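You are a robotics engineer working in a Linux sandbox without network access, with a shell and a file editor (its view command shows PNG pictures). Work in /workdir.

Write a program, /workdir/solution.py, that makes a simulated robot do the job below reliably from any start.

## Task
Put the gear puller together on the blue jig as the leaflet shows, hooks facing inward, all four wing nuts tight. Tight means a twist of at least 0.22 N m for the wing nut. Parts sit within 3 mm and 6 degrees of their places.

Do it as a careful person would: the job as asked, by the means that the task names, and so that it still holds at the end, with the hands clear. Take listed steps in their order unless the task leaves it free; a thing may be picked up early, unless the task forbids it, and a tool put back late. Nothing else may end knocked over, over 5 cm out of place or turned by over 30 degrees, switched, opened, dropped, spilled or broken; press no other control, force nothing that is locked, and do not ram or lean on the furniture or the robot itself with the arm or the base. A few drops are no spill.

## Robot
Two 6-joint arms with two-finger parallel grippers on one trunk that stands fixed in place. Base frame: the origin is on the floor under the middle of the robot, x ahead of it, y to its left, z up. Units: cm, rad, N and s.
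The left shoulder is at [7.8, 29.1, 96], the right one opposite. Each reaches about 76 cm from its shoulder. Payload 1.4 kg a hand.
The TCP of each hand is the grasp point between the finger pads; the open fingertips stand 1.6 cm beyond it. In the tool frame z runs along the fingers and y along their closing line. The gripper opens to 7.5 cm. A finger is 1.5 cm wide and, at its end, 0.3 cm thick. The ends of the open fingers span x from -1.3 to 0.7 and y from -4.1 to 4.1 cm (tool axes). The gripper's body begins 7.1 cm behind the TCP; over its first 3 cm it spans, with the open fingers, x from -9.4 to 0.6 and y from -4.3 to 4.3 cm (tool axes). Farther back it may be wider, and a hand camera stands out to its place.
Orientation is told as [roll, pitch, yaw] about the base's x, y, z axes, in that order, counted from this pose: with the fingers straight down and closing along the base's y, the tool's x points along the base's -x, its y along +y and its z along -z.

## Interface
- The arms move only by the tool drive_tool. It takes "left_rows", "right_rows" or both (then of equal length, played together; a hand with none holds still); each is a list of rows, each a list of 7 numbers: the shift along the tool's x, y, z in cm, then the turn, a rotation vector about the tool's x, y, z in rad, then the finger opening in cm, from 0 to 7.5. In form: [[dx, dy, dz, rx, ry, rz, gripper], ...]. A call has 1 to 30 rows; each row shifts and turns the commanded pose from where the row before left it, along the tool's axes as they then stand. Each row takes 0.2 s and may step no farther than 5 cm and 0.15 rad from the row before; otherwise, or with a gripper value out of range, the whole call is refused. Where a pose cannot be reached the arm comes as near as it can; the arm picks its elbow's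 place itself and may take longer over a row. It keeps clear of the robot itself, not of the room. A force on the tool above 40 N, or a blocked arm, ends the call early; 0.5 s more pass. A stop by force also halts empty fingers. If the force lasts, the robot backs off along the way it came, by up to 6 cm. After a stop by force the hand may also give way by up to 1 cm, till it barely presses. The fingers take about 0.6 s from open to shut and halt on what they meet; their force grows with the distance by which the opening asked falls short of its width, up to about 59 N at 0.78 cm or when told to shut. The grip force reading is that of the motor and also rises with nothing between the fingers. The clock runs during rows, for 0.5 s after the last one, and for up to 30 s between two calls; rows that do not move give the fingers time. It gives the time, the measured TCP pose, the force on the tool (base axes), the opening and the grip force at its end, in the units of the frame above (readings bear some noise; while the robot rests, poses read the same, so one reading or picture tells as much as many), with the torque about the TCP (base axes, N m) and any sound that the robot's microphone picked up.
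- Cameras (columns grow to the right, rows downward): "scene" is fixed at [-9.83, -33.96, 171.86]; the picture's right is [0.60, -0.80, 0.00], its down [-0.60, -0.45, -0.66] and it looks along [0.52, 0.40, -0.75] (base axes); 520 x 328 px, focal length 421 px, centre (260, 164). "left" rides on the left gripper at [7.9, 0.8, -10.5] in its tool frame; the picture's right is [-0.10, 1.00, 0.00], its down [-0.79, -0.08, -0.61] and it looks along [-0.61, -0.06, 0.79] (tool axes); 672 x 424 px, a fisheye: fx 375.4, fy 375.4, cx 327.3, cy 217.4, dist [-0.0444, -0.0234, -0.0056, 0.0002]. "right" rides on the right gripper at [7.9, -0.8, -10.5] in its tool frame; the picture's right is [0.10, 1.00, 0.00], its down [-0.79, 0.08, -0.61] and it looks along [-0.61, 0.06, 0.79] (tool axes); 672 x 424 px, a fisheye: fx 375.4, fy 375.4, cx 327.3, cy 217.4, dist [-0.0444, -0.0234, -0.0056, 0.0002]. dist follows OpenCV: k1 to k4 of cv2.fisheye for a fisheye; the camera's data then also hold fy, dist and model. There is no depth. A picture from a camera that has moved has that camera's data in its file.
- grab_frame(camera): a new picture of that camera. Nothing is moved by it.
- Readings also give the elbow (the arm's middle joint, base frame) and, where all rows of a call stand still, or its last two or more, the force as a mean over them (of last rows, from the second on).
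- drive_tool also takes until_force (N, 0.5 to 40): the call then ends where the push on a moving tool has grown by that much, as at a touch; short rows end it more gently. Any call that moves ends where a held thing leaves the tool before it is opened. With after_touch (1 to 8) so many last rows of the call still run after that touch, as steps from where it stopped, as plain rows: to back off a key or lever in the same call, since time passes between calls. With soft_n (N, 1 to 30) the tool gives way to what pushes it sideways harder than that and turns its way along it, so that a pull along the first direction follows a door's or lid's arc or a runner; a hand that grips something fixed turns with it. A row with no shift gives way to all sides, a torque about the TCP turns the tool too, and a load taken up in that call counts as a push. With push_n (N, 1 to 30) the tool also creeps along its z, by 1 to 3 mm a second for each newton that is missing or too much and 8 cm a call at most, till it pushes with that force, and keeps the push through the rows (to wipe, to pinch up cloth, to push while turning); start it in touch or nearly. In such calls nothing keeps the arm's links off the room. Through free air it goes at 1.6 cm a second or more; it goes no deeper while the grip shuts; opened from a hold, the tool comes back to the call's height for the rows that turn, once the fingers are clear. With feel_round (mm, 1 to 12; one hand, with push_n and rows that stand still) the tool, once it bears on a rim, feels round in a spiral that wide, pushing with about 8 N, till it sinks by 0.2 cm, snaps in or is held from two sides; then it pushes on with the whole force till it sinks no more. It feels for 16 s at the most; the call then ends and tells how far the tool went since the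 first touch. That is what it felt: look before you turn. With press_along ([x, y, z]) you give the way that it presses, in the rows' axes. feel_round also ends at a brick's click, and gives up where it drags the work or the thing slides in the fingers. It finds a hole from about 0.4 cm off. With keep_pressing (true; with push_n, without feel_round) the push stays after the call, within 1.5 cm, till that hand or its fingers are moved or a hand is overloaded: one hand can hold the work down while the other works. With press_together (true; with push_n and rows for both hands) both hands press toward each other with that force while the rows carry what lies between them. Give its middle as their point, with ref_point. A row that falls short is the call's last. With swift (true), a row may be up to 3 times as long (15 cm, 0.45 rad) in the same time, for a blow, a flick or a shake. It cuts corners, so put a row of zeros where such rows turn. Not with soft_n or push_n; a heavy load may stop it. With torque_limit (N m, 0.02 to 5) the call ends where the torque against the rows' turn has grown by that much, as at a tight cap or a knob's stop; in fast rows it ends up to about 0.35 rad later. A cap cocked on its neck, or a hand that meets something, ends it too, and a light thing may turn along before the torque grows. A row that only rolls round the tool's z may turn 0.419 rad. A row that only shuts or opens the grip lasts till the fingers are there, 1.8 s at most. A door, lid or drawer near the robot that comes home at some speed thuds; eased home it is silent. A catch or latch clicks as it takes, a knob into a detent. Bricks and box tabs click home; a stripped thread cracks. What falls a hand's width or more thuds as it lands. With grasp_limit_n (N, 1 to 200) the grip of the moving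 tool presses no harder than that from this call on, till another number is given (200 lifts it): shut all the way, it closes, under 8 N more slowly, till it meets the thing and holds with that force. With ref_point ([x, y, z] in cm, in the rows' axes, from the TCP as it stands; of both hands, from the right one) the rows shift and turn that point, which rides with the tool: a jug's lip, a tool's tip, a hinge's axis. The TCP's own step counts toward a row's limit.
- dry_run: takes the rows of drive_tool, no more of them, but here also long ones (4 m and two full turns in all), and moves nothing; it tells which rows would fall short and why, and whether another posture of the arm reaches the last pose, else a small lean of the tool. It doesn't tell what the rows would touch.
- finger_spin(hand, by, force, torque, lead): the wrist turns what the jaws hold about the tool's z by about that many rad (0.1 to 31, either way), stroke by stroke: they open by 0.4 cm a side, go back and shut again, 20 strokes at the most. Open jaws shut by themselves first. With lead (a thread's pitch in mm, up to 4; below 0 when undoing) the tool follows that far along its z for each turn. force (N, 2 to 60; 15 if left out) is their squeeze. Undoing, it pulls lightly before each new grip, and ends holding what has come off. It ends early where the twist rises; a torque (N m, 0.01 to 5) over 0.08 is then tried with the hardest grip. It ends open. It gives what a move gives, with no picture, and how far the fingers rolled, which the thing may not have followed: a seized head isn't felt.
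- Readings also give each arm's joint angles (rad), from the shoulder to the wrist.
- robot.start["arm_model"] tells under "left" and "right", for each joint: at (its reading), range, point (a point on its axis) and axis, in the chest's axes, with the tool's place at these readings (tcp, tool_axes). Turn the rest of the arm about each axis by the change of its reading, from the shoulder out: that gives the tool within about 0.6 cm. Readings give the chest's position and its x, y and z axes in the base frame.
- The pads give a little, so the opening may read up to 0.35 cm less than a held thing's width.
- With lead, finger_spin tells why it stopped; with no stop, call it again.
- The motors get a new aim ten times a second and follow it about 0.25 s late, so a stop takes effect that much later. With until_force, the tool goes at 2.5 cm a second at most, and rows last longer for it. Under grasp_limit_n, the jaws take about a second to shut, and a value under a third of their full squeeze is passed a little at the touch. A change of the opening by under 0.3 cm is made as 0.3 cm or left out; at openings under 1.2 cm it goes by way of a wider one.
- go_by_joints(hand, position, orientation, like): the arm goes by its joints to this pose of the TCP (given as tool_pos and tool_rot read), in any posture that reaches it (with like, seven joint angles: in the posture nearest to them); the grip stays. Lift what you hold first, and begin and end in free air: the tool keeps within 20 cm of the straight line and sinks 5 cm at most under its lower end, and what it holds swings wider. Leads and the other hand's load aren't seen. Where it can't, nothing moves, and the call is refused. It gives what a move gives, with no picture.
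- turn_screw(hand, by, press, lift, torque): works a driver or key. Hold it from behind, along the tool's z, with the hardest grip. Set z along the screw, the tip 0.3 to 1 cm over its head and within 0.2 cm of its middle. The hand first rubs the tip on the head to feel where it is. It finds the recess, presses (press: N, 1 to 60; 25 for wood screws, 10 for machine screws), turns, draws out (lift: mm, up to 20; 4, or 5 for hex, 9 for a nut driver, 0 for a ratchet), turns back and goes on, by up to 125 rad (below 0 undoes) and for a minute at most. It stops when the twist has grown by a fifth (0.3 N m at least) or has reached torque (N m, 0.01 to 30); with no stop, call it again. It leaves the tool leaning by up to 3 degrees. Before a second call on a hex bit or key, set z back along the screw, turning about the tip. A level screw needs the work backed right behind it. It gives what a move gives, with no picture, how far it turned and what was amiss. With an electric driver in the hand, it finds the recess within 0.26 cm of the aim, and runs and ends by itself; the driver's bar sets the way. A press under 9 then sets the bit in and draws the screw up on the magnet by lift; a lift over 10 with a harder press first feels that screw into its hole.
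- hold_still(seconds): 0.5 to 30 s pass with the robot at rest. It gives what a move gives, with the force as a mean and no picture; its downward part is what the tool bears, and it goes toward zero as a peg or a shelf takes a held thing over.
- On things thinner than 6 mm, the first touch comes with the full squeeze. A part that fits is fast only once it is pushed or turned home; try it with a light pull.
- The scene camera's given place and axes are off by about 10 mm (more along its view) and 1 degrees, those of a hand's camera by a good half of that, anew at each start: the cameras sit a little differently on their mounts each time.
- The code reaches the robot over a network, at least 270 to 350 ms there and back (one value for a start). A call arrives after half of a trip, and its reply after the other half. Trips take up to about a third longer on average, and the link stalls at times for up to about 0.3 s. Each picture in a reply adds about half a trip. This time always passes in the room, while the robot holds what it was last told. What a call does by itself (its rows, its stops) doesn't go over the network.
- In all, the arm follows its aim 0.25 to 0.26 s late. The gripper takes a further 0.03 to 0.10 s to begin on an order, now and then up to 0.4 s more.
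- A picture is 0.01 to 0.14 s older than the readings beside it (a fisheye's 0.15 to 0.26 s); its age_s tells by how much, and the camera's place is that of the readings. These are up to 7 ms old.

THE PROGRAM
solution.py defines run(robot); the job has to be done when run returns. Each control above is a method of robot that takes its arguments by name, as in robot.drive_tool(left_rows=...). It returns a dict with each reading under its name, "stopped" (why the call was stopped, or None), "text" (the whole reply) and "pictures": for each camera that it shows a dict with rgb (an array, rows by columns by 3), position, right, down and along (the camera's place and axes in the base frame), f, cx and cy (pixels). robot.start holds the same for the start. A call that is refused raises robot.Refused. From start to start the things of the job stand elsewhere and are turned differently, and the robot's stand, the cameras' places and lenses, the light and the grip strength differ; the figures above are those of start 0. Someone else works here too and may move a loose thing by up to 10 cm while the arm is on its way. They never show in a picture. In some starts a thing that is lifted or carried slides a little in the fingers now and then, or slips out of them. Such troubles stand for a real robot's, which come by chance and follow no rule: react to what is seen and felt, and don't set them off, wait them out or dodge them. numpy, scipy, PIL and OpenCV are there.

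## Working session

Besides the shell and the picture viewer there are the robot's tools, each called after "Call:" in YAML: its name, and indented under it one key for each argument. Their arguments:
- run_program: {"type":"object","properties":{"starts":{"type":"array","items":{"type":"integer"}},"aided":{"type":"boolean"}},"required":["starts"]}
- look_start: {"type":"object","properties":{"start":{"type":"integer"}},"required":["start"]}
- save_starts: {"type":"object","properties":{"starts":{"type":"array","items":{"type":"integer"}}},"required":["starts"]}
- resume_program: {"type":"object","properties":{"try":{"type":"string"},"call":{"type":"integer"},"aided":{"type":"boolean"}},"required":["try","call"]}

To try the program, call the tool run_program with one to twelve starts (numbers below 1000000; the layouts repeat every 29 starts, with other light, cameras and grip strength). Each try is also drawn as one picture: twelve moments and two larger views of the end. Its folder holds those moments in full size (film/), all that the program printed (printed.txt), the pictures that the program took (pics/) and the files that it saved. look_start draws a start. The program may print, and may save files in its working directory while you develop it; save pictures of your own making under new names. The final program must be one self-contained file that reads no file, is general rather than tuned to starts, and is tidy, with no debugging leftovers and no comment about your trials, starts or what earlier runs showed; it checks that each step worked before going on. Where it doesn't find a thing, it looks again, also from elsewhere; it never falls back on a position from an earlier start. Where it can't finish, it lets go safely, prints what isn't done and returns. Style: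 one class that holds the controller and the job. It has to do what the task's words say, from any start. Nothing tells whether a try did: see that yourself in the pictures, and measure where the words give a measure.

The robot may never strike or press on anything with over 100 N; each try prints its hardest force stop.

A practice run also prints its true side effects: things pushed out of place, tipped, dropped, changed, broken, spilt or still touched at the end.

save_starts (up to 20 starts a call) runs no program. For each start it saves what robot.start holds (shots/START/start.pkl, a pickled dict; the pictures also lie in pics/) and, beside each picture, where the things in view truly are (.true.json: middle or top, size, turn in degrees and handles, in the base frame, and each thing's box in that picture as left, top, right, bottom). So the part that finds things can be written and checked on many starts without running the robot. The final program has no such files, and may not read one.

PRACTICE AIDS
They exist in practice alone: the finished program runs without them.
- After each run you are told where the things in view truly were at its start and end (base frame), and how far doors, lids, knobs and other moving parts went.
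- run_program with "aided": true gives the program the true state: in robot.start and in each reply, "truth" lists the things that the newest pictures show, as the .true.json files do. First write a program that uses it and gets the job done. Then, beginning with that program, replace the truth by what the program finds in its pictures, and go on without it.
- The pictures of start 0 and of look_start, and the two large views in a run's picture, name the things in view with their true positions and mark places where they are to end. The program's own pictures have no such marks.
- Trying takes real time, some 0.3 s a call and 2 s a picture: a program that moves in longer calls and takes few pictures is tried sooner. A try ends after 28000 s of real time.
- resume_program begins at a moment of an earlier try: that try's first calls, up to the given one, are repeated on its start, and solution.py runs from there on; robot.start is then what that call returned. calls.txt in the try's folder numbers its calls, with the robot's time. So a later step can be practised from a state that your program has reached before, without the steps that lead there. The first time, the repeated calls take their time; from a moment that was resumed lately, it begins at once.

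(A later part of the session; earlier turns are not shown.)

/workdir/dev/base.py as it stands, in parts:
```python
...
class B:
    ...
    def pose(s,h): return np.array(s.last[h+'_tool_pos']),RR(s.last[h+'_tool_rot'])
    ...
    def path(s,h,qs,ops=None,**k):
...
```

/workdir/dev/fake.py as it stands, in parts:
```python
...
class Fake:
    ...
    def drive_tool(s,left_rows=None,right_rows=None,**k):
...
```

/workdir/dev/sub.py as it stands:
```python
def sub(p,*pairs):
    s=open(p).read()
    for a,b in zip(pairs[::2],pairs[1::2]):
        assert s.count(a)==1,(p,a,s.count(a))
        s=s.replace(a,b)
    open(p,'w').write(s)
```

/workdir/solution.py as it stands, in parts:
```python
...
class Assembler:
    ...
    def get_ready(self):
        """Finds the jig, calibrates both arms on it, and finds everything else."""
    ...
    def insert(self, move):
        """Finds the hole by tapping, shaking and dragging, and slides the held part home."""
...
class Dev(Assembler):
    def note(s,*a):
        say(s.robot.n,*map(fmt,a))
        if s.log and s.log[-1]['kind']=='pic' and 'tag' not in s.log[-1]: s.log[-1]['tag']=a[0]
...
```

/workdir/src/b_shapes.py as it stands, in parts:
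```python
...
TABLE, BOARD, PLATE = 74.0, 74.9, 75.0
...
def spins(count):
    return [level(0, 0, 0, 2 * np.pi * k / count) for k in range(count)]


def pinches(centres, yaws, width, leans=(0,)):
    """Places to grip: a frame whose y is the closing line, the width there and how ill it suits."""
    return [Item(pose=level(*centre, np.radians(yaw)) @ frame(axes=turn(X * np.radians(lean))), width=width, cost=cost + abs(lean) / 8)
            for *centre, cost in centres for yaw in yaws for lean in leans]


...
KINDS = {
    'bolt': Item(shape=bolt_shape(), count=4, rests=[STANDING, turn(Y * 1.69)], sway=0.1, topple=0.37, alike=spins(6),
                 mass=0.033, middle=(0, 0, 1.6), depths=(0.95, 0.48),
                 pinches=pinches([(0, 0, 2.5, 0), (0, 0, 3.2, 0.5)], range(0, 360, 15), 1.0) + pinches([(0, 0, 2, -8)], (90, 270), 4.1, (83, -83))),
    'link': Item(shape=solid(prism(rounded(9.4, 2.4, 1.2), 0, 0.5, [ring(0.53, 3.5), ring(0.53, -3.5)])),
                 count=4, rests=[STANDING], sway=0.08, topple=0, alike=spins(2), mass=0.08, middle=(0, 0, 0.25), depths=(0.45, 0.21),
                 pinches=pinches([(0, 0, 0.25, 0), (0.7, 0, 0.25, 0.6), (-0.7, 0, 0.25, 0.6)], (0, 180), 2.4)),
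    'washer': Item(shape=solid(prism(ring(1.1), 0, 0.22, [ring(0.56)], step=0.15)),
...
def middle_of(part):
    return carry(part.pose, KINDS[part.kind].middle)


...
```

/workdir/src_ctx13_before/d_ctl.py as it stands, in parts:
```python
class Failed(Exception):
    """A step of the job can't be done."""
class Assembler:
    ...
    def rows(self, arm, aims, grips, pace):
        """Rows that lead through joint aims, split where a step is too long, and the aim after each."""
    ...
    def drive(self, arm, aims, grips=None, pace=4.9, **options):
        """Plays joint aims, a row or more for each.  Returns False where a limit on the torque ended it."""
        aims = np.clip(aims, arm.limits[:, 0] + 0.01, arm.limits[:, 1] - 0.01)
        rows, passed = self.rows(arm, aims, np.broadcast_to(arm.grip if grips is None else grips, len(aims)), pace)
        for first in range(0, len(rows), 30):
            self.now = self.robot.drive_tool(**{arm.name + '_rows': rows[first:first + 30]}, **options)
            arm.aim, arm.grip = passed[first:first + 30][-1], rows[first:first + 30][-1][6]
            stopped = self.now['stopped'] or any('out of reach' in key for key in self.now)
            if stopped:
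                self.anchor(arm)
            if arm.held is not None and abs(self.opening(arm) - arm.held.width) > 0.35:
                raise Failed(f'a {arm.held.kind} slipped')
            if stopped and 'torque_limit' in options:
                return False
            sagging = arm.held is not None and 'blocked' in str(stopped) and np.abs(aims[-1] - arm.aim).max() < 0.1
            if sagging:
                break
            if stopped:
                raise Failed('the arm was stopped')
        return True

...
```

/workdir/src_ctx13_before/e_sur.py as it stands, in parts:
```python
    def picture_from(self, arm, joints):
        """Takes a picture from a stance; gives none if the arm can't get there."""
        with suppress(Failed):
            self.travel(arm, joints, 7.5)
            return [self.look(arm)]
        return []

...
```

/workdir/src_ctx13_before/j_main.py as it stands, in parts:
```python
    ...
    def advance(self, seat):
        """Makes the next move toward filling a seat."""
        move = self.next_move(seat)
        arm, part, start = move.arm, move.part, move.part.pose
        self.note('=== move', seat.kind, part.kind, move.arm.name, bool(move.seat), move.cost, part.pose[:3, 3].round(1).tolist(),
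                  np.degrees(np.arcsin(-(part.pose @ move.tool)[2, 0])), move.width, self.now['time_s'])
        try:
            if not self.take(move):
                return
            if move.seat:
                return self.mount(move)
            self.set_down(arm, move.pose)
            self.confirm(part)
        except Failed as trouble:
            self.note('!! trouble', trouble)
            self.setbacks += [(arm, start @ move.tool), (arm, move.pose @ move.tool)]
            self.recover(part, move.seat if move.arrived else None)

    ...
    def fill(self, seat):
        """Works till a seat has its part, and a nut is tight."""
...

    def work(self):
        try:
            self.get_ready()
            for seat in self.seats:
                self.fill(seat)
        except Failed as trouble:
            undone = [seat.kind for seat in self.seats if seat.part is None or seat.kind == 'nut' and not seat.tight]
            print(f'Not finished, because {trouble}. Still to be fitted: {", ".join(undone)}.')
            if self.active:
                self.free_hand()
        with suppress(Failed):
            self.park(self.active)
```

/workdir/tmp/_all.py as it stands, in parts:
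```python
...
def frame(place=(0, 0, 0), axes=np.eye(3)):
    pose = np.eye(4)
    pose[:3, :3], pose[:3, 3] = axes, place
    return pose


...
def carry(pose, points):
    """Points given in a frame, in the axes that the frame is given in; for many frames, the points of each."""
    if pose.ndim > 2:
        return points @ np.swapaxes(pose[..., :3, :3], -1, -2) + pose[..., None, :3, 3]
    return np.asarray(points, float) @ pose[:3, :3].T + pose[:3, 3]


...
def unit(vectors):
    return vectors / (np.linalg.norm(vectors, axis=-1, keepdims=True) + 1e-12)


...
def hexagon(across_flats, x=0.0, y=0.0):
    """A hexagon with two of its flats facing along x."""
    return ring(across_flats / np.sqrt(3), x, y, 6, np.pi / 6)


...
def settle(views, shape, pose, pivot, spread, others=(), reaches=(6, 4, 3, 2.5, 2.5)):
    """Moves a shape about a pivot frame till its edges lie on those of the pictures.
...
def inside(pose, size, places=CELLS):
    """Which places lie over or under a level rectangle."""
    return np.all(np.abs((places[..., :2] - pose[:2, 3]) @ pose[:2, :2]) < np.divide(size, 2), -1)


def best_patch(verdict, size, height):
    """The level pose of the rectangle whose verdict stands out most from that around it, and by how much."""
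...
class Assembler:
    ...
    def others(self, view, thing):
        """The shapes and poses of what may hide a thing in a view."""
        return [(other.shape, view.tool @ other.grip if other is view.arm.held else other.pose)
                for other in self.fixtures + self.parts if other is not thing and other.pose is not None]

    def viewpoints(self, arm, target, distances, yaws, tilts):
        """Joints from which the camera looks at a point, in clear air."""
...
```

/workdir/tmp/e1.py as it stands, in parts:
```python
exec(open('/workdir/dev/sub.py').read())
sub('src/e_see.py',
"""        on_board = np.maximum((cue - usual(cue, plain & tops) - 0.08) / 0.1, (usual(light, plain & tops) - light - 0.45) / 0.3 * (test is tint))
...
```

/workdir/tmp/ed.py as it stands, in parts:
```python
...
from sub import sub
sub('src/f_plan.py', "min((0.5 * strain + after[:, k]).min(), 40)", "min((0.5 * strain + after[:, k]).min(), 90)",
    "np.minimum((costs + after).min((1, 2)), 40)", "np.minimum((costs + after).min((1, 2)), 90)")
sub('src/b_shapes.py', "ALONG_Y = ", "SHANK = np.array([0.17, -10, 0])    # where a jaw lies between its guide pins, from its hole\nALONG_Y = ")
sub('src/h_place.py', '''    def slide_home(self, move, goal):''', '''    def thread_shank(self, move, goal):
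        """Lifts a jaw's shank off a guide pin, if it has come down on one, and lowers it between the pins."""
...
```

View /workdir/tmp/a.png

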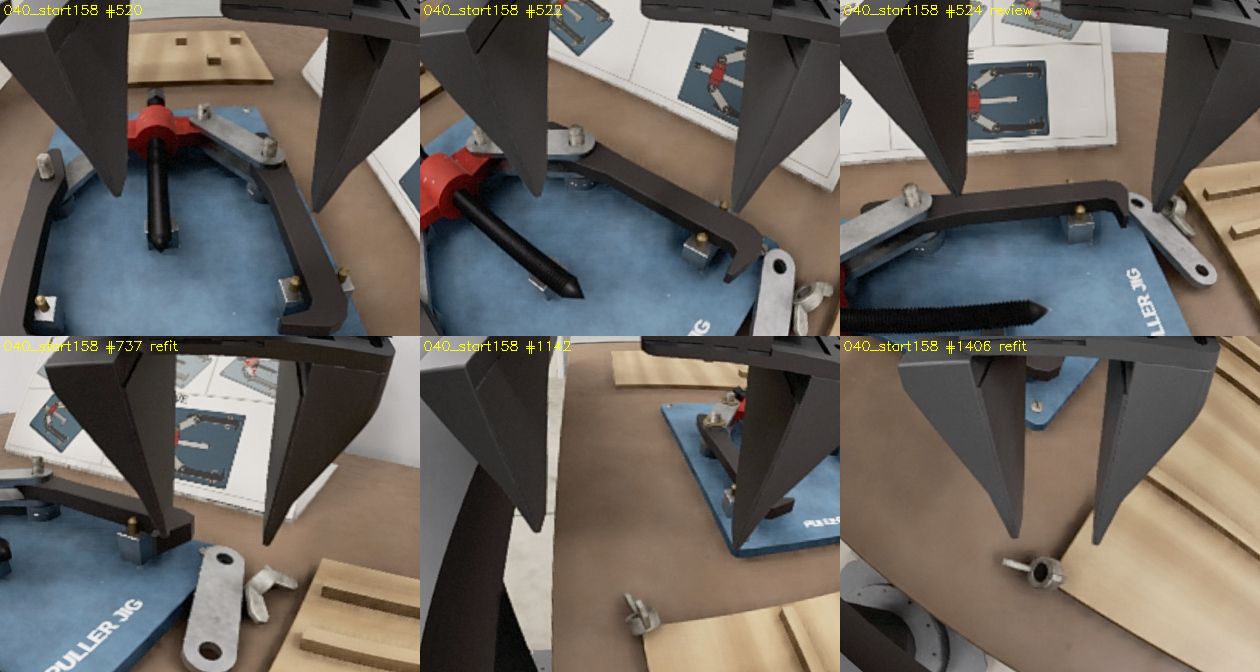

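```bash
cd /workdir; python3 - <<'E'
import sys; sys.path.insert(0,'dev')
from sub import sub
sub('src/b_shapes.py', "pinches=pinches([(0, 0, 0.25, 0), (0.7, 0, 0.25, 0.6), (-0.7, 0, 0.25, 0.6)], (0, 180), 2.4)),",
 "pinches=pinches([(x, 0, 0.25, cost) for x, cost in zip((-3.2, -1.9, -0.7, 0, 0.7, 1.9, 3.2), (12, 8, 0.6, 0, 0.6, 8, 12))],\n                                 (0, 180), 2.4)),")
sub('src/d_ctl.py', """            self.now = self.robot.drive_tool(**{arm.name + '_rows': rows[first:first + 30]}, **options)
""", """            try:
                self.now = self.robot.drive_tool(**{arm.name + '_rows': rows[first:first + 30]}, **options)
            except self.robot.Refused as refusal:
                raise Failed('a move was refused') from refusal
""")
sub('src/j_main.py', """            self.note('!! trouble', trouble)
            self.setbacks +=""", """            self.note('!! trouble', trouble)
            print(f'Trying again, because {trouble}.')
            self.setbacks +=""",
"""                self.note('!! trouble', trouble)
                if seat.part is not None:""", """                self.note('!! trouble', trouble)
                print(f'Looking again, because {trouble}.')
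                if seat.part is not None:""",
"""    def work(self):
        try:
            self.get_ready()
            for seat in self.seats:
                self.fill(seat)
        except Failed as trouble:
""", """    def work(self):
        \"\"\"Does the leaflet's steps in order, and ends with the hands empty and clear whatever happens.\"\"\"
        try:
            self.get_ready()
            for seat in self.seats:
                self.fill(seat)
            print('The puller is put together, and all four wing nuts are tight.')
        except (Failed, ValueError, IndexError) as trouble:
""")
E
cat > dev/final.py <<'E'
"""strips the notes and writes solution.py"""
import ast,glob,sys
text=''.join(open(f).read() for f in sorted(glob.glob('/workdir/src/*.py')))
drop=set()
for n in ast.walk(ast.parse(text)):
    if isinstance(n,ast.Expr) and isinstance(n.value,ast.Call) and getattr(n.value.func,'attr','')=='note': drop|=set(range(n.lineno,n.end_lineno+1))
text=''.join(l for k,l in enumerate(text.splitlines(True),1) if k not in drop)
tree=ast.parse(text); assert '.note(' not in text
open(sys.argv[1] if len(sys.argv)>1 else '/workdir/solution.py','w').write(text)
# unused locals / names
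used={n.id for n in ast.walk(tree) if isinstance(n,ast.Name) and isinstance(n.ctx,ast.Load)}|{n.attr for n in ast.walk(tree) if isinstance(n,ast.Attribute) and isinstance(n.ctx,ast.Load)}
for n in ast.walk(tree):
    if isinstance(n,ast.FunctionDef):
        if n.name not in used and n.name not in('run','__init__'): print('unused function',n.name)
        L={m.id for m in ast.walk(n) if isinstance(m,ast.Name) and isinstance(m.ctx,ast.Load)}
        for m in ast.walk(n):
            if isinstance(m,ast.Name) and isinstance(m.ctx,ast.Store) and m.id not in L and m.id!='_': print('unused local',n.name,m.id)
        for a in n.args.args:
            if a.arg not in L: print('unused arg',n.name,a.arg)
    if isinstance(n,ast.keyword) and n.arg and n.arg not in used: print('keyword never read as attribute/name',n.arg,n.value.lineno)
for n in tree.body:
    for m in ast.walk(n) if isinstance(n,(ast.Assign,ast.Import,ast.ImportFrom)) else ():
        name=m.id if isinstance(m,ast.Name) and isinstance(m.ctx,ast.Store) else (m.asname or m.name) if isinstance(m,ast.alias) else None
        if name and name not in used: print('unused global',name)
print(len(text.splitlines()),'lines; longest',max(map(len,text.splitlines())),'; over 150:',sum(len(l)>150 for l in text.splitlines()))
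E
python3 dev/final.py tmp/final.py; cat dev/data.py | head -20; (time python3 dev/plansim.py 8 25 9 13) 2>&1 | cut -c1-300
```

```text
unused arg rows self
unused arg slack self
unused arg friction self
unused arg camera self
unused arg best_views self
unused arg silhouette self
unused arg suits self
unused arg held_fit self
unused arg shake self
keyword never read as attribute/name borderValue 123
keyword never read as attribute/name indexing 345
keyword never read as attribute/name keepdims 188
keyword never read as attribute/name indexing 323
keyword never read as attribute/name borderType 385
keyword never read as attribute/name grasp_limit_n 932
keyword never read as attribute/name initial 954
keyword never read as attribute/name default 1071
keyword never read as attribute/name default 1305
keyword never read as attribute/name return_index 1447
keyword never read as attribute/name return_inverse 1447
keyword never read as attribute/name default 1721
keyword never read as attribute/name keepdims 72
keyword never read as attribute/name return_index 138
keyword never read as attribute/name position 825
keyword never read as attribute/name orientation 825
keyword never read as attribute/name like 826
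keyword never read as attribute/name default 1303
keyword never read as attribute/name initial 1456
keyword never read as attribute/name torque_limit 2047
keyword never read as attribute/name prepend 886
keyword never read as attribute/name prepend 1936
keyword never read as attribute/name default 1315
keyword never read as attribute/name initial 1452
keyword never read as attribute/name initial 1547
keyword never read as attribute/name order 1258
keyword never read as attribute/name distance_upper_bound 962
2172 lines; longest 157 ; over 150: 3
exec(open('/workdir/dev/lib.py').read())
RUNS={int(r.split('start')[1]):r.split('/')[-1] for r in sorted(glob.glob('/workdir/runs/02[345]_*'))}
def survey(s):
    run=RUNS[s]; d=loadrun(run); j=Assembler(Item(start=d['start'])); A={a.name:a for a in j.arms}
    (j.arms[0].error,j.arms[1].error),j.jig.pose=pickle.load(open(f'/workdir/runs/{run}/cal.pkl','rb'))
    j.note=lambda *a:None
    views=[];T={}
    for e in d['pics']:
        p=dict(e['pic']);p['rgb']=rgb(e); v=j.view_of(A[e['h']],p,e['q'],e['op']); v.raw=p['rgb']; v.tag=e.get('tag'); views.append(v)
        for t in e['truth'] or (): T[(t['name'],tuple(np.round(np.array(t['centre'])/1.0)))]=t
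    return j,views,list(T.values())
def job(s,views=False):
    """a job with the detector's saved findings"""
    if views: j,V,T=survey(s)
    else: j=Assembler(Item(start=pickle.load(open(f'/workdir/shots/{s}/start.pkl','rb')))) if 0 else Assembler(Item(start=loadrun(RUNS[s])['start'])); V=None
    d=pickle.load(open(f'/workdir/tmp/det{s}.pkl','rb')); j.note=lambda *a:None
    for a,e in zip(j.arms,d['errors']): a.error=e
    j.jig.pose=d['fixtures'][0]; j.fixtures[1:]=[Item(kind=k,shape=sh,pose=p) for (k,sh),p in zip(BOARDS.items(),d['fixtures'][1:])]
    j.parts=[Item(kind=k,shape=KINDS[k].shape,pose=p,sway=w,grip=None,seat=None,merit=0.6) for k,p,w in d['parts']]
    j.boxes,j.top,j.heights=j.stand+d['boxes'][-4:],d['top'],d['heights']; j.leaflet=d['boxes'][-4][0]
{'bolt': 2244, 'link': 588, 'washer': 1512, 'nut': 1257, 'jaw': 2144, 'yoke': 2764} 2.0103759765625
8 [56. 15.] 54s y~L20(6) b~R30 b~L-38^(10) l~R35(8) j~L50(32) jL45(15) l~R35(9) lR45(5) wL30(9) w~R5(8) w~R5(7) w~R5(7) nL45(6) n~R5
25 [52. -9.] 38s j~L39/11(28) b~R35T^(15) b~R-38^(9) l~R20(9) y~L18/-24(11) jR25/-11(12) l~R25(10) lL45(5) nR35(5)
9 [51. -5.] 28s y~R29/-40(13) l~R15(7) j~L5(13) jR45(9) l~R15(7)
13 [41.  1.] 64s y~R20(6) b~R53^(10) l~R5(6) l~R5(6) n~L-10(6) n~R5T^(18) n~R48T^(14) FAIL[nut-4] <[ 33.9 -14.9  75.3] up-0.53 yaw-174 reach[ 90 183] ok[0 0] seat[3190 2061]> FAIL[nut-8]

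real	3m6.825s
user	3m20.105s
sys	0m3.881s
```

```bash
cd /workdir; awk 'length>145 {print FILENAME":"FNR": "$0}' tmp/final.py; grep -n '#' tmp/final.py | grep -v -- '-----' | cut -c1-170; cat dev/fake.py | head -40
```

```text
tmp/final.py:532:                  pinches=pinches([(0, 0, 2.5, 0), (0, 0, 3.2, 0.5)], range(0, 360, 15), 1.0) + pinches([(0, 0, 2, -8)], (90, 270), 4.1, (83, -83))),
tmp/final.py:619:         tool = frame(pinch.pose[:3, 3], np.c_[along, line, np.cross(along, line)]) @ frame((-(chord.min() + chord.max()) / 2, 0, -level_there), axes)
tmp/final.py:1165:         foot = best_patch((np.roll(shade, -3, 0) - np.roll(shade, 3, 0)) * inside(self.jig.pose @ frame(22 * X), (19, 80)) * 6, (2.4, 42), TABLE)[0]
tmp/final.py:1292:                 fit = settle(near[0], shape, pose, frame(pivot), spread, others, (8, 6, 5, 4, 3, 2.5, 2.5) if shape.radius > 5 else (4, 3, 3, 2.5, 2.5))
tmp/final.py:1342:                 if sought and all(np.linalg.norm(carry(fit.pose, KINDS[fit.kind].shape.cloud)[:, :2] - seed, axis=1).min() > 0.9 for fit in fits):
tmp/final.py:1367:                         views += self.picture_from(arm, next(self.viewpoints(arm, spot, (30, 35, 26), (shift[2],), (0.1, -0.1, 0.3, -0.3, 0.5)), None))
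tmp/final.py:1388:                 fit = settle(near, part.shape, part.pose, frame(middle_of(part)), np.array([0.15, 0.15, 0.05, 0.01, 0.01, 0.05]), self.others(near[0], part))
tmp/final.py:1533:         return Item(part=part, arm=self.arms[arm], tool=grips.tools[k], width=grips.widths[k], cost=total.min(), arrived=False, **vars(goals[goal]))
tmp/final.py:1716:         for way in [goal[:3, :3] @ unit(np.r_[corner, 0]) for corner in hexagon(1)] if bolt else [spin[:3, :3] @ forward_way for spin in spins(4)]:
tmp/final.py:1848:         fits = [settle(views, part.shape, start, start, np.array([0.1, 0.1, 0.15, 0.08, 0.08, 0.03]), others, (4, 3, 3, 2.5)) for start in starts]
434:OVER_WINGS = 3.1        # by how much the fingers rise to pass over a nut's wings
435:TIGHT = 0.3             # the twist, in N m, from which a nut counts as tight with a margin
436:NOTCH = np.pi / 12      # the step in which a nut's turns are planned
437:FARTHER = (0, 0, 0.25, -0.25, 0.12, -0.12, 0)   # from try to try, the shift of an aim along the camera's sight, where it is least sure
438:DETOUR = 3.0            # what it costs to put a part down on the way, in the units that plans are weighed in
439:LAST_RESORT = np.inf    # the cost of a grip that serves only to get a part out of a tight place
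442:SHANK = np.array([0.17, -10, 0])    # where a jaw lies between its guide pins, from its hole
527:# Of each kind of part: its shape, the ways that it rests, how far it may lean at rest, from what lean it falls upright,
528:# the turns that leave it alike, its mass in kg, its centre of mass, and where it is gripped and how far the fingers reach below that.
574:FINGER = np.array([(-6.4, -10.5, 2.55), (-4.5, -9.7, 2.15), (-3.0, -5.0, 1.65), (-1.0, -2.45, 0.98), (TIP, -0.48, 0.33)])  # z, back, thickness
594:# Points on the hand and wrist: place, the radius to keep clear round it, and how it moves with the opening.
658:TAUT = 0.46                                             # the elbow's reading under which a stretched arm no longer follows
659:FRICTION = np.array([8, 30, 20, 21, 22, 17]) * 1e-3     # by how much a link trails its aim
660:PLAY = np.array([2.7, 1.6, 0.6, 1.4, 2.7, 1.2]) * 1e-3  # by how much a link trails its motor
661:SCATTER = np.array([2.5, 5, 7, 4, 3.5, 3]) * 1e-3       # how uncertain a joint's small step is
662:PLINTH = np.array([(0, 0, 82.9), (17.4, 44, 3.6)])      # the middle and the half sizes of the room kept round the robot's plate
665:STIFFNESS = np.array([80, 80, 80, 10, 10, 10.0])        # N m per rad
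666:DOUBT = np.r_[[0.04] * 6, [0.5] * 3, [0.01] * 3, [0.2] * 3, [0.01] * 3]   # joint zeros, camera mount, arm's foot
"""ideal-kinematics stand-in robot; vision is stubbed: catches python errors in the motion code"""
exec(open('/workdir/dev/data.py').read())
import traceback
class Refused(Exception): pass
class Fake:
    Refused=Refused
    def __init__(s,j):
        s.j=j; s.start=j.now; s.state={k:v for k,v in j.now.items() if k not in('pictures','arm_model')}; s.n=0; s.cmd={}; s.rng=np.random.default_rng(1); s.q={}; s.rows=0; s.turned=0
        for a in j.arms: s.q[a.name]=j.joints(a); s.cmd[a.name]=forward(a,s.q[a.name],False)[0]
    def arm(s,n): return s.j.arms[n=='right']
    def follow(s,a):
        e=a.error; a.error=np.zeros(18); aim=postures(a,s.cmd[a.name],-0.1); a.error=e
        if np.isnan(aim[0]): print('   fake: out of reach',s.n); return
        aim=aim-a.sag; q=s.q[a.name]; s.q[a.name]=np.clip(q,aim-FRICTION,aim+FRICTION)
    def reply(s,a):
        q=s.q[a.name]; T=forward(a,q,False)[0]; s.n+=1
        s.state=dict(s.state); s.state.update({a.name+'_joint angles':np.insert(q,2,0).round(3),a.name+'_tool_pos':T[:3,3].round(2),'stopped':None,'text':''})
        s.state['time_s']+=1; return s.state
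    def go_by_joints(s,hand,position,orientation,like):
        a=s.arm(hand); s.cmd[hand]=tool_frame(position,orientation); s.follow(a); return s.reply(a)
    def drive_tool(s,left_rows=None,right_rows=None,**k):
        h='left' if left_rows else 'right'; a=s.arm(h); rows=left_rows or right_rows; assert 1<=len(rows)<=30
        for r in rows:
            assert np.linalg.norm(r[:3])<=5 and np.linalg.norm(r[3:6])<=0.15 and 0<=r[6]<=7.5,r
            s.cmd[h]=s.cmd[h]@nudge(np.array(r[:6])); s.follow(a); s.state['time_s']+=0.2; s.rows+=1
        s.state[h+'_opening']=r[6] if r[6]>0 else s.width
        if 'torque_limit' in k: s.turned+=1
        s.state[h+'_moment']=[0,0,0.08 if s.turned<3 else 0.6]
        return s.reply(a)
def sim(n):
    j=job(n); r=j.robot=Fake(j); log=[]; j.note=lambda *a:(log.append(a), print('  ',r.n,*a) if str(a[0]).startswith('!!') else 0)
    j.look=lambda arm:None; j.relocate=lambda *a:None; j.held_fit=lambda *a:None; j.register=lambda v:np.eye(4); j.seated=lambda *a:True
    j.inspect=lambda *a:[None]; miss=j.miss; j.miss=lambda arm,goal: np.maximum(miss(arm,goal),(-9,-9,0.3,-9,-9,-9)) if arm.held.kind=="nut" else miss(arm,goal); j.wobble=lambda arm:0.1
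    def seek(part,places):
        if KINDS[part.kind].topple and part.pose[2,2]>.5: part.pose=level(*part.pose[:2,3],j.heights[cell_of(part.pose[:3,3])],heading(part.pose))
    j.seek=seek
    def find_nut(nut):
        H=j.jig.pose@nut.seat.pose; nut.pose=level(*H[:3,3]+Z*0.3*max(3-r.turned,0),heading(nut.pose)); return 0.3*max(3-r.turned,0)
    j.find_nut=find_nut
    shut=j.shut
```

```bash
cd /workdir; python3 - <<'E'
import sys; sys.path.insert(0,'dev')
from sub import sub
sub('src/b_shapes.py',
"range(0, 360, 15), 1.0) + pinches([(0, 0, 2, -8)], (90, 270), 4.1, (83, -83))),", "range(0, 360, 15), 1.0)\n                 + pinches([(0, 0, 2, -8)], (90, 270), 4.1, (83, -83))),",
"""        tool = frame(pinch.pose[:3, 3], np.c_[along, line, np.cross(along, line)]) @ frame((-(chord.min() + chord.max()) / 2, 0, -level_there), axes)
""","""        place = frame(pinch.pose[:3, 3], np.c_[along, line, np.cross(along, line)])
        tool = place @ frame((-(chord.min() + chord.max()) / 2, 0, -level_there), axes)
""")
sub('src/e_see.py',
"""        foot = best_patch((np.roll(shade, -3, 0) - np.roll(shade, 3, 0)) * inside(self.jig.pose @ frame(22 * X), (19, 80)) * 6, (2.4, 42), TABLE)[0]
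""","""        behind = inside(self.jig.pose @ frame(22 * X), (19, 80))
        foot = best_patch((np.roll(shade, -3, 0) - np.roll(shade, 3, 0)) * behind * 6, (2.4, 42), TABLE)[0]
""",
"""                fit = settle(near[0], shape, pose, frame(pivot), spread, others, (8, 6, 5, 4, 3, 2.5, 2.5) if shape.radius > 5 else (4, 3, 3, 2.5, 2.5))
""","""                reaches = (8, 6, 5, 4, 3, 2.5, 2.5) if shape.radius > 5 else (4, 3, 3, 2.5, 2.5)
                fit = settle(near[0], shape, pose, frame(pivot), spread, others, reaches)
""",
"""                if sought and all(np.linalg.norm(carry(fit.pose, KINDS[fit.kind].shape.cloud)[:, :2] - seed, axis=1).min() > 0.9 for fit in fits):
""","""                apart = (np.linalg.norm(carry(fit.pose, KINDS[fit.kind].shape.cloud)[:, :2] - seed, axis=1).min() for fit in fits)
                if sought and min(apart, default=1) > 0.9:
""")
sub('src/e_sur.py',
"""                        views += self.picture_from(arm, next(self.viewpoints(arm, spot, (30, 35, 26), (shift[2],), (0.1, -0.1, 0.3, -0.3, 0.5)), None))
""","""                        stances = self.viewpoints(arm, spot, (30, 35, 26), (shift[2],), (0.1, -0.1, 0.3, -0.3, 0.5))
                        views += self.picture_from(arm, next(stances, None))
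""",
"""                fit = settle(near, part.shape, part.pose, frame(middle_of(part)), np.array([0.15, 0.15, 0.05, 0.01, 0.01, 0.05]), self.others(near[0], part))
""","""                spread = np.array([0.15, 0.15, 0.05, 0.01, 0.01, 0.05])
                fit = settle(near, part.shape, part.pose, frame(middle_of(part)), spread, self.others(near[0], part))
""")
sub('src/f_plan.py',
"cost=total.min(), arrived=False, **vars(goals[goal]))", "cost=total.min(), arrived=False,\n                    **vars(goals[goal]))")
sub('src/h_place.py',
"""        for way in [goal[:3, :3] @ unit(np.r_[corner, 0]) for corner in hexagon(1)] if bolt else [spin[:3, :3] @ forward_way for spin in spins(4)]:
""","""        corners = [goal[:3, :3] @ unit(np.r_[corner, 0]) for corner in hexagon(1)]
        for way in corners if bolt else [spin[:3, :3] @ forward_way for spin in spins(4)]:
""",
"""        fits = [settle(views, part.shape, start, start, np.array([0.1, 0.1, 0.15, 0.08, 0.08, 0.03]), others, (4, 3, 3, 2.5)) for start in starts]
""","""        loose = np.array([0.1, 0.1, 0.15, 0.08, 0.08, 0.03])
        fits = [settle(views, part.shape, start, start, loose, others, (4, 3, 3, 2.5)) for start in starts]
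""")
E
dev/build.sh dev/full.py; sed -n 40,70p dev/fake.py; cat dev/lib.py | head -12; head -30 dev/det.py
```

```text
2299 solution.py
    shut=j.shut
    def shut2(arm,part,width,force): r.width=width; return shut(arm,part,width,force)
    j.shut=shut2
    ent=j.entered; j.entered=lambda *a: r.rng.random()<0.3
    t=time.time()
    for seat in j.seats:
        r.turned=0; n0=r.n
        try: j.fill(seat)
        except Exception: traceback.print_exc(); return
    print(n,'ok calls',r.n,'rows',r.rows,'cpu',round(time.time()-t))
for n in sys.argv[1:]: sim(int(n))
import sys,glob,pickle,time
for f in sorted(glob.glob('/workdir/src/[a-y]_*.py')): _src=globals().get('_src','')+open(f).read()
open('/workdir/tmp/_all.py','w').write(_src); exec(compile(_src,'/workdir/tmp/_all.py','exec')); del _src
sys.path.insert(0,'/workdir/dev')
from mont import mont
np.set_printoptions(precision=3,suppress=True,linewidth=200)
def draw(view,things,others=(),s=2,img=None,col=(0,255,0)):
    im=cv2.resize(np.clip(view.raw[:,:,::-1] if hasattr(view,'raw') else view.rgb[:,:,::-1],0,255).astype(np.uint8),None,fx=s,fy=s,interpolation=cv2.INTER_CUBIC) if img is None else img
    for shape,pose in things:
      for u in pixels_of(view,carry(pose,shape.points[outline(view,shape,pose,others)])):
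        x,y=np.round((u+0.5)*s-0.5).astype(int); im[y,x]=col
        if s>=3: im[y:y+2,x:x+2]=col
exec(open('/workdir/dev/data.py').read())
def mosaic(j,V,sc=0.125):
    c=j.jig.pose[:3,3]
    xs,ys=np.arange(c[0]+32,c[0]-28,-sc),np.arange(c[1]+56,c[1]-62,-sc)
    cells=np.stack(np.meshgrid(xs,ys,[75.0],indexing='ij'),-1)[:,:,0]
    im=np.zeros(cells.shape,np.uint8); best=np.full(cells.shape[:2],1e9)
    for v in V:
        at=pixels_of(v,cells); d=np.linalg.norm(cells-v.pose[:3,3],axis=-1)+1e9*(sample(v.usable,at,cv2.INTER_NEAREST)==0)
        d=np.linalg.norm((cells-v.pose[:3,3])[...,:2],axis=-1)+d*0.3
        m=d<best; im[m]=(255*(sample(v.raw,at)[m]/255)**0.75)[:,::-1]; best[m]=d[m]
    px=lambda p:np.round(np.c_[(ys[0]-p[:,1])/sc,(xs[0]-p[:,0])/sc]).astype(int)
    for t in j.fixtures+j.parts:
        col={'bolt':(0,255,0),'nut':(255,0,255),'jaw':(0,255,255),'yoke':(255,255,0)}.get(t.kind,(255,255,255))
        for pr in t.shape.prisms[:1 if t in j.fixtures else 9]:
            cv2.polylines(im,[cv2.convexHull(px(carry(t.pose,pr.corners)).astype(np.int32))],True,col,1)
    b,h=j.boxes[-4]; cv2.polylines(im,[px(carry(b,[(-h[0],-h[1],-13),(-h[0],h[1],-13)])).astype(np.int32)],False,(0,0,255),1)
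    return im
NAMES={'link bolt':'bolt','wing nut':'nut','puller link':'link','brass washer':'washer','puller jaw':'jaw','puller yoke':'yoke'}
def run(s,verbose=False):
    j,V,T=survey(s); t=time.time(); notes=[]
    j.note=lambda *a:notes.append(' '.join(map(str,a)))
    for v in V[4:20]:
        f=j.jig_fit(v,0.3)
        if f: j.sightings.append(Item(arm=v.arm,joints=v.joints,camera=inverse(f.pose)@v.pose,doubt=f.doubt+np.diag(np.repeat([0.06,0.002],3)**2)))
    j.sharpen(V); j.chart(V); t1=time.time(); j.find_parts(V); t2=time.time()
    out=f'{s}: t {t1-t:.0f}+{t2-t1:.0f} n{len(j.sightings)} '+notes[0]+' missing '+str({k:j.missing(k) for k in KINDS if j.missing(k)})
    for tr in T:
        k=NAMES.get(tr['name'])
        if k:
            ds=[(np.linalg.norm((carry(p.pose,(p.shape.cloud.min(0)+p.shape.cloud.max(0))/2)-tr['centre'])*(1,1,3)),p) for p in j.parts if p.kind==k]
```

```bash
cd /workdir; cp tmp/det4.pkl tmp/det4.bak; (timeout 400 python3 dev/fake.py 4 2>&1 | tail -8 | cut -c1-200) & (timeout 400 python3 dev/det.py 4 2>&1 | tail -5 | cut -c1-300); wait; python3 dev/final.py | grep -v -E 'keyword never|unused arg .* self'; python3 -m py_compile solution.py; grep -n -E 'note|print|open\(|pickle|import' solution.py | cut -c1-160
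```

```text
identify [50.4 65.8] []
identify [55.2 -5.4] []
identify [53.6 -7.8] []
identify [33.2 71.4] []
identify [36.4 33. ] []
   1569 !! trouble the fingers did not get round a nut
Trying again, because the fingers did not get round a nut.
   1576 !! trouble the fingers did not get round a nut
Trying again, because the fingers did not get round a nut.
   1673 !! trouble a nut would not take to its thread
Trying again, because a nut would not take to its thread.
   1779 !! trouble a nut would not take to its thread
Trying again, because a nut would not take to its thread.
2182 lines; longest 145 ; over 150: 0
2:from contextlib import suppress
3:from functools import cache, reduce
4:from itertools import compress, islice, product, takewhile
5:from types import SimpleNamespace
7:import cv2
8:import numpy as np
9:from scipy import ndimage
10:from scipy.spatial import cKDTree
11:from scipy.spatial.transform import Rotation
2116:            print(f'Trying again, because {trouble}.')
2155:                print(f'Looking again, because {trouble}.')
2171:            print('The puller is put together, and all four wing nuts are tight.')
2174:            print(f'Not finished, because {trouble}. Still to be fitted: {", ".join(undone)}.')
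```

```bash
cd /workdir; cp solution.py final_v1.py; cp -r src src_ctx13a; md5sum solution.py
```

```text
250bd701cc30f0ec5599780926a87e1b  solution.py
```

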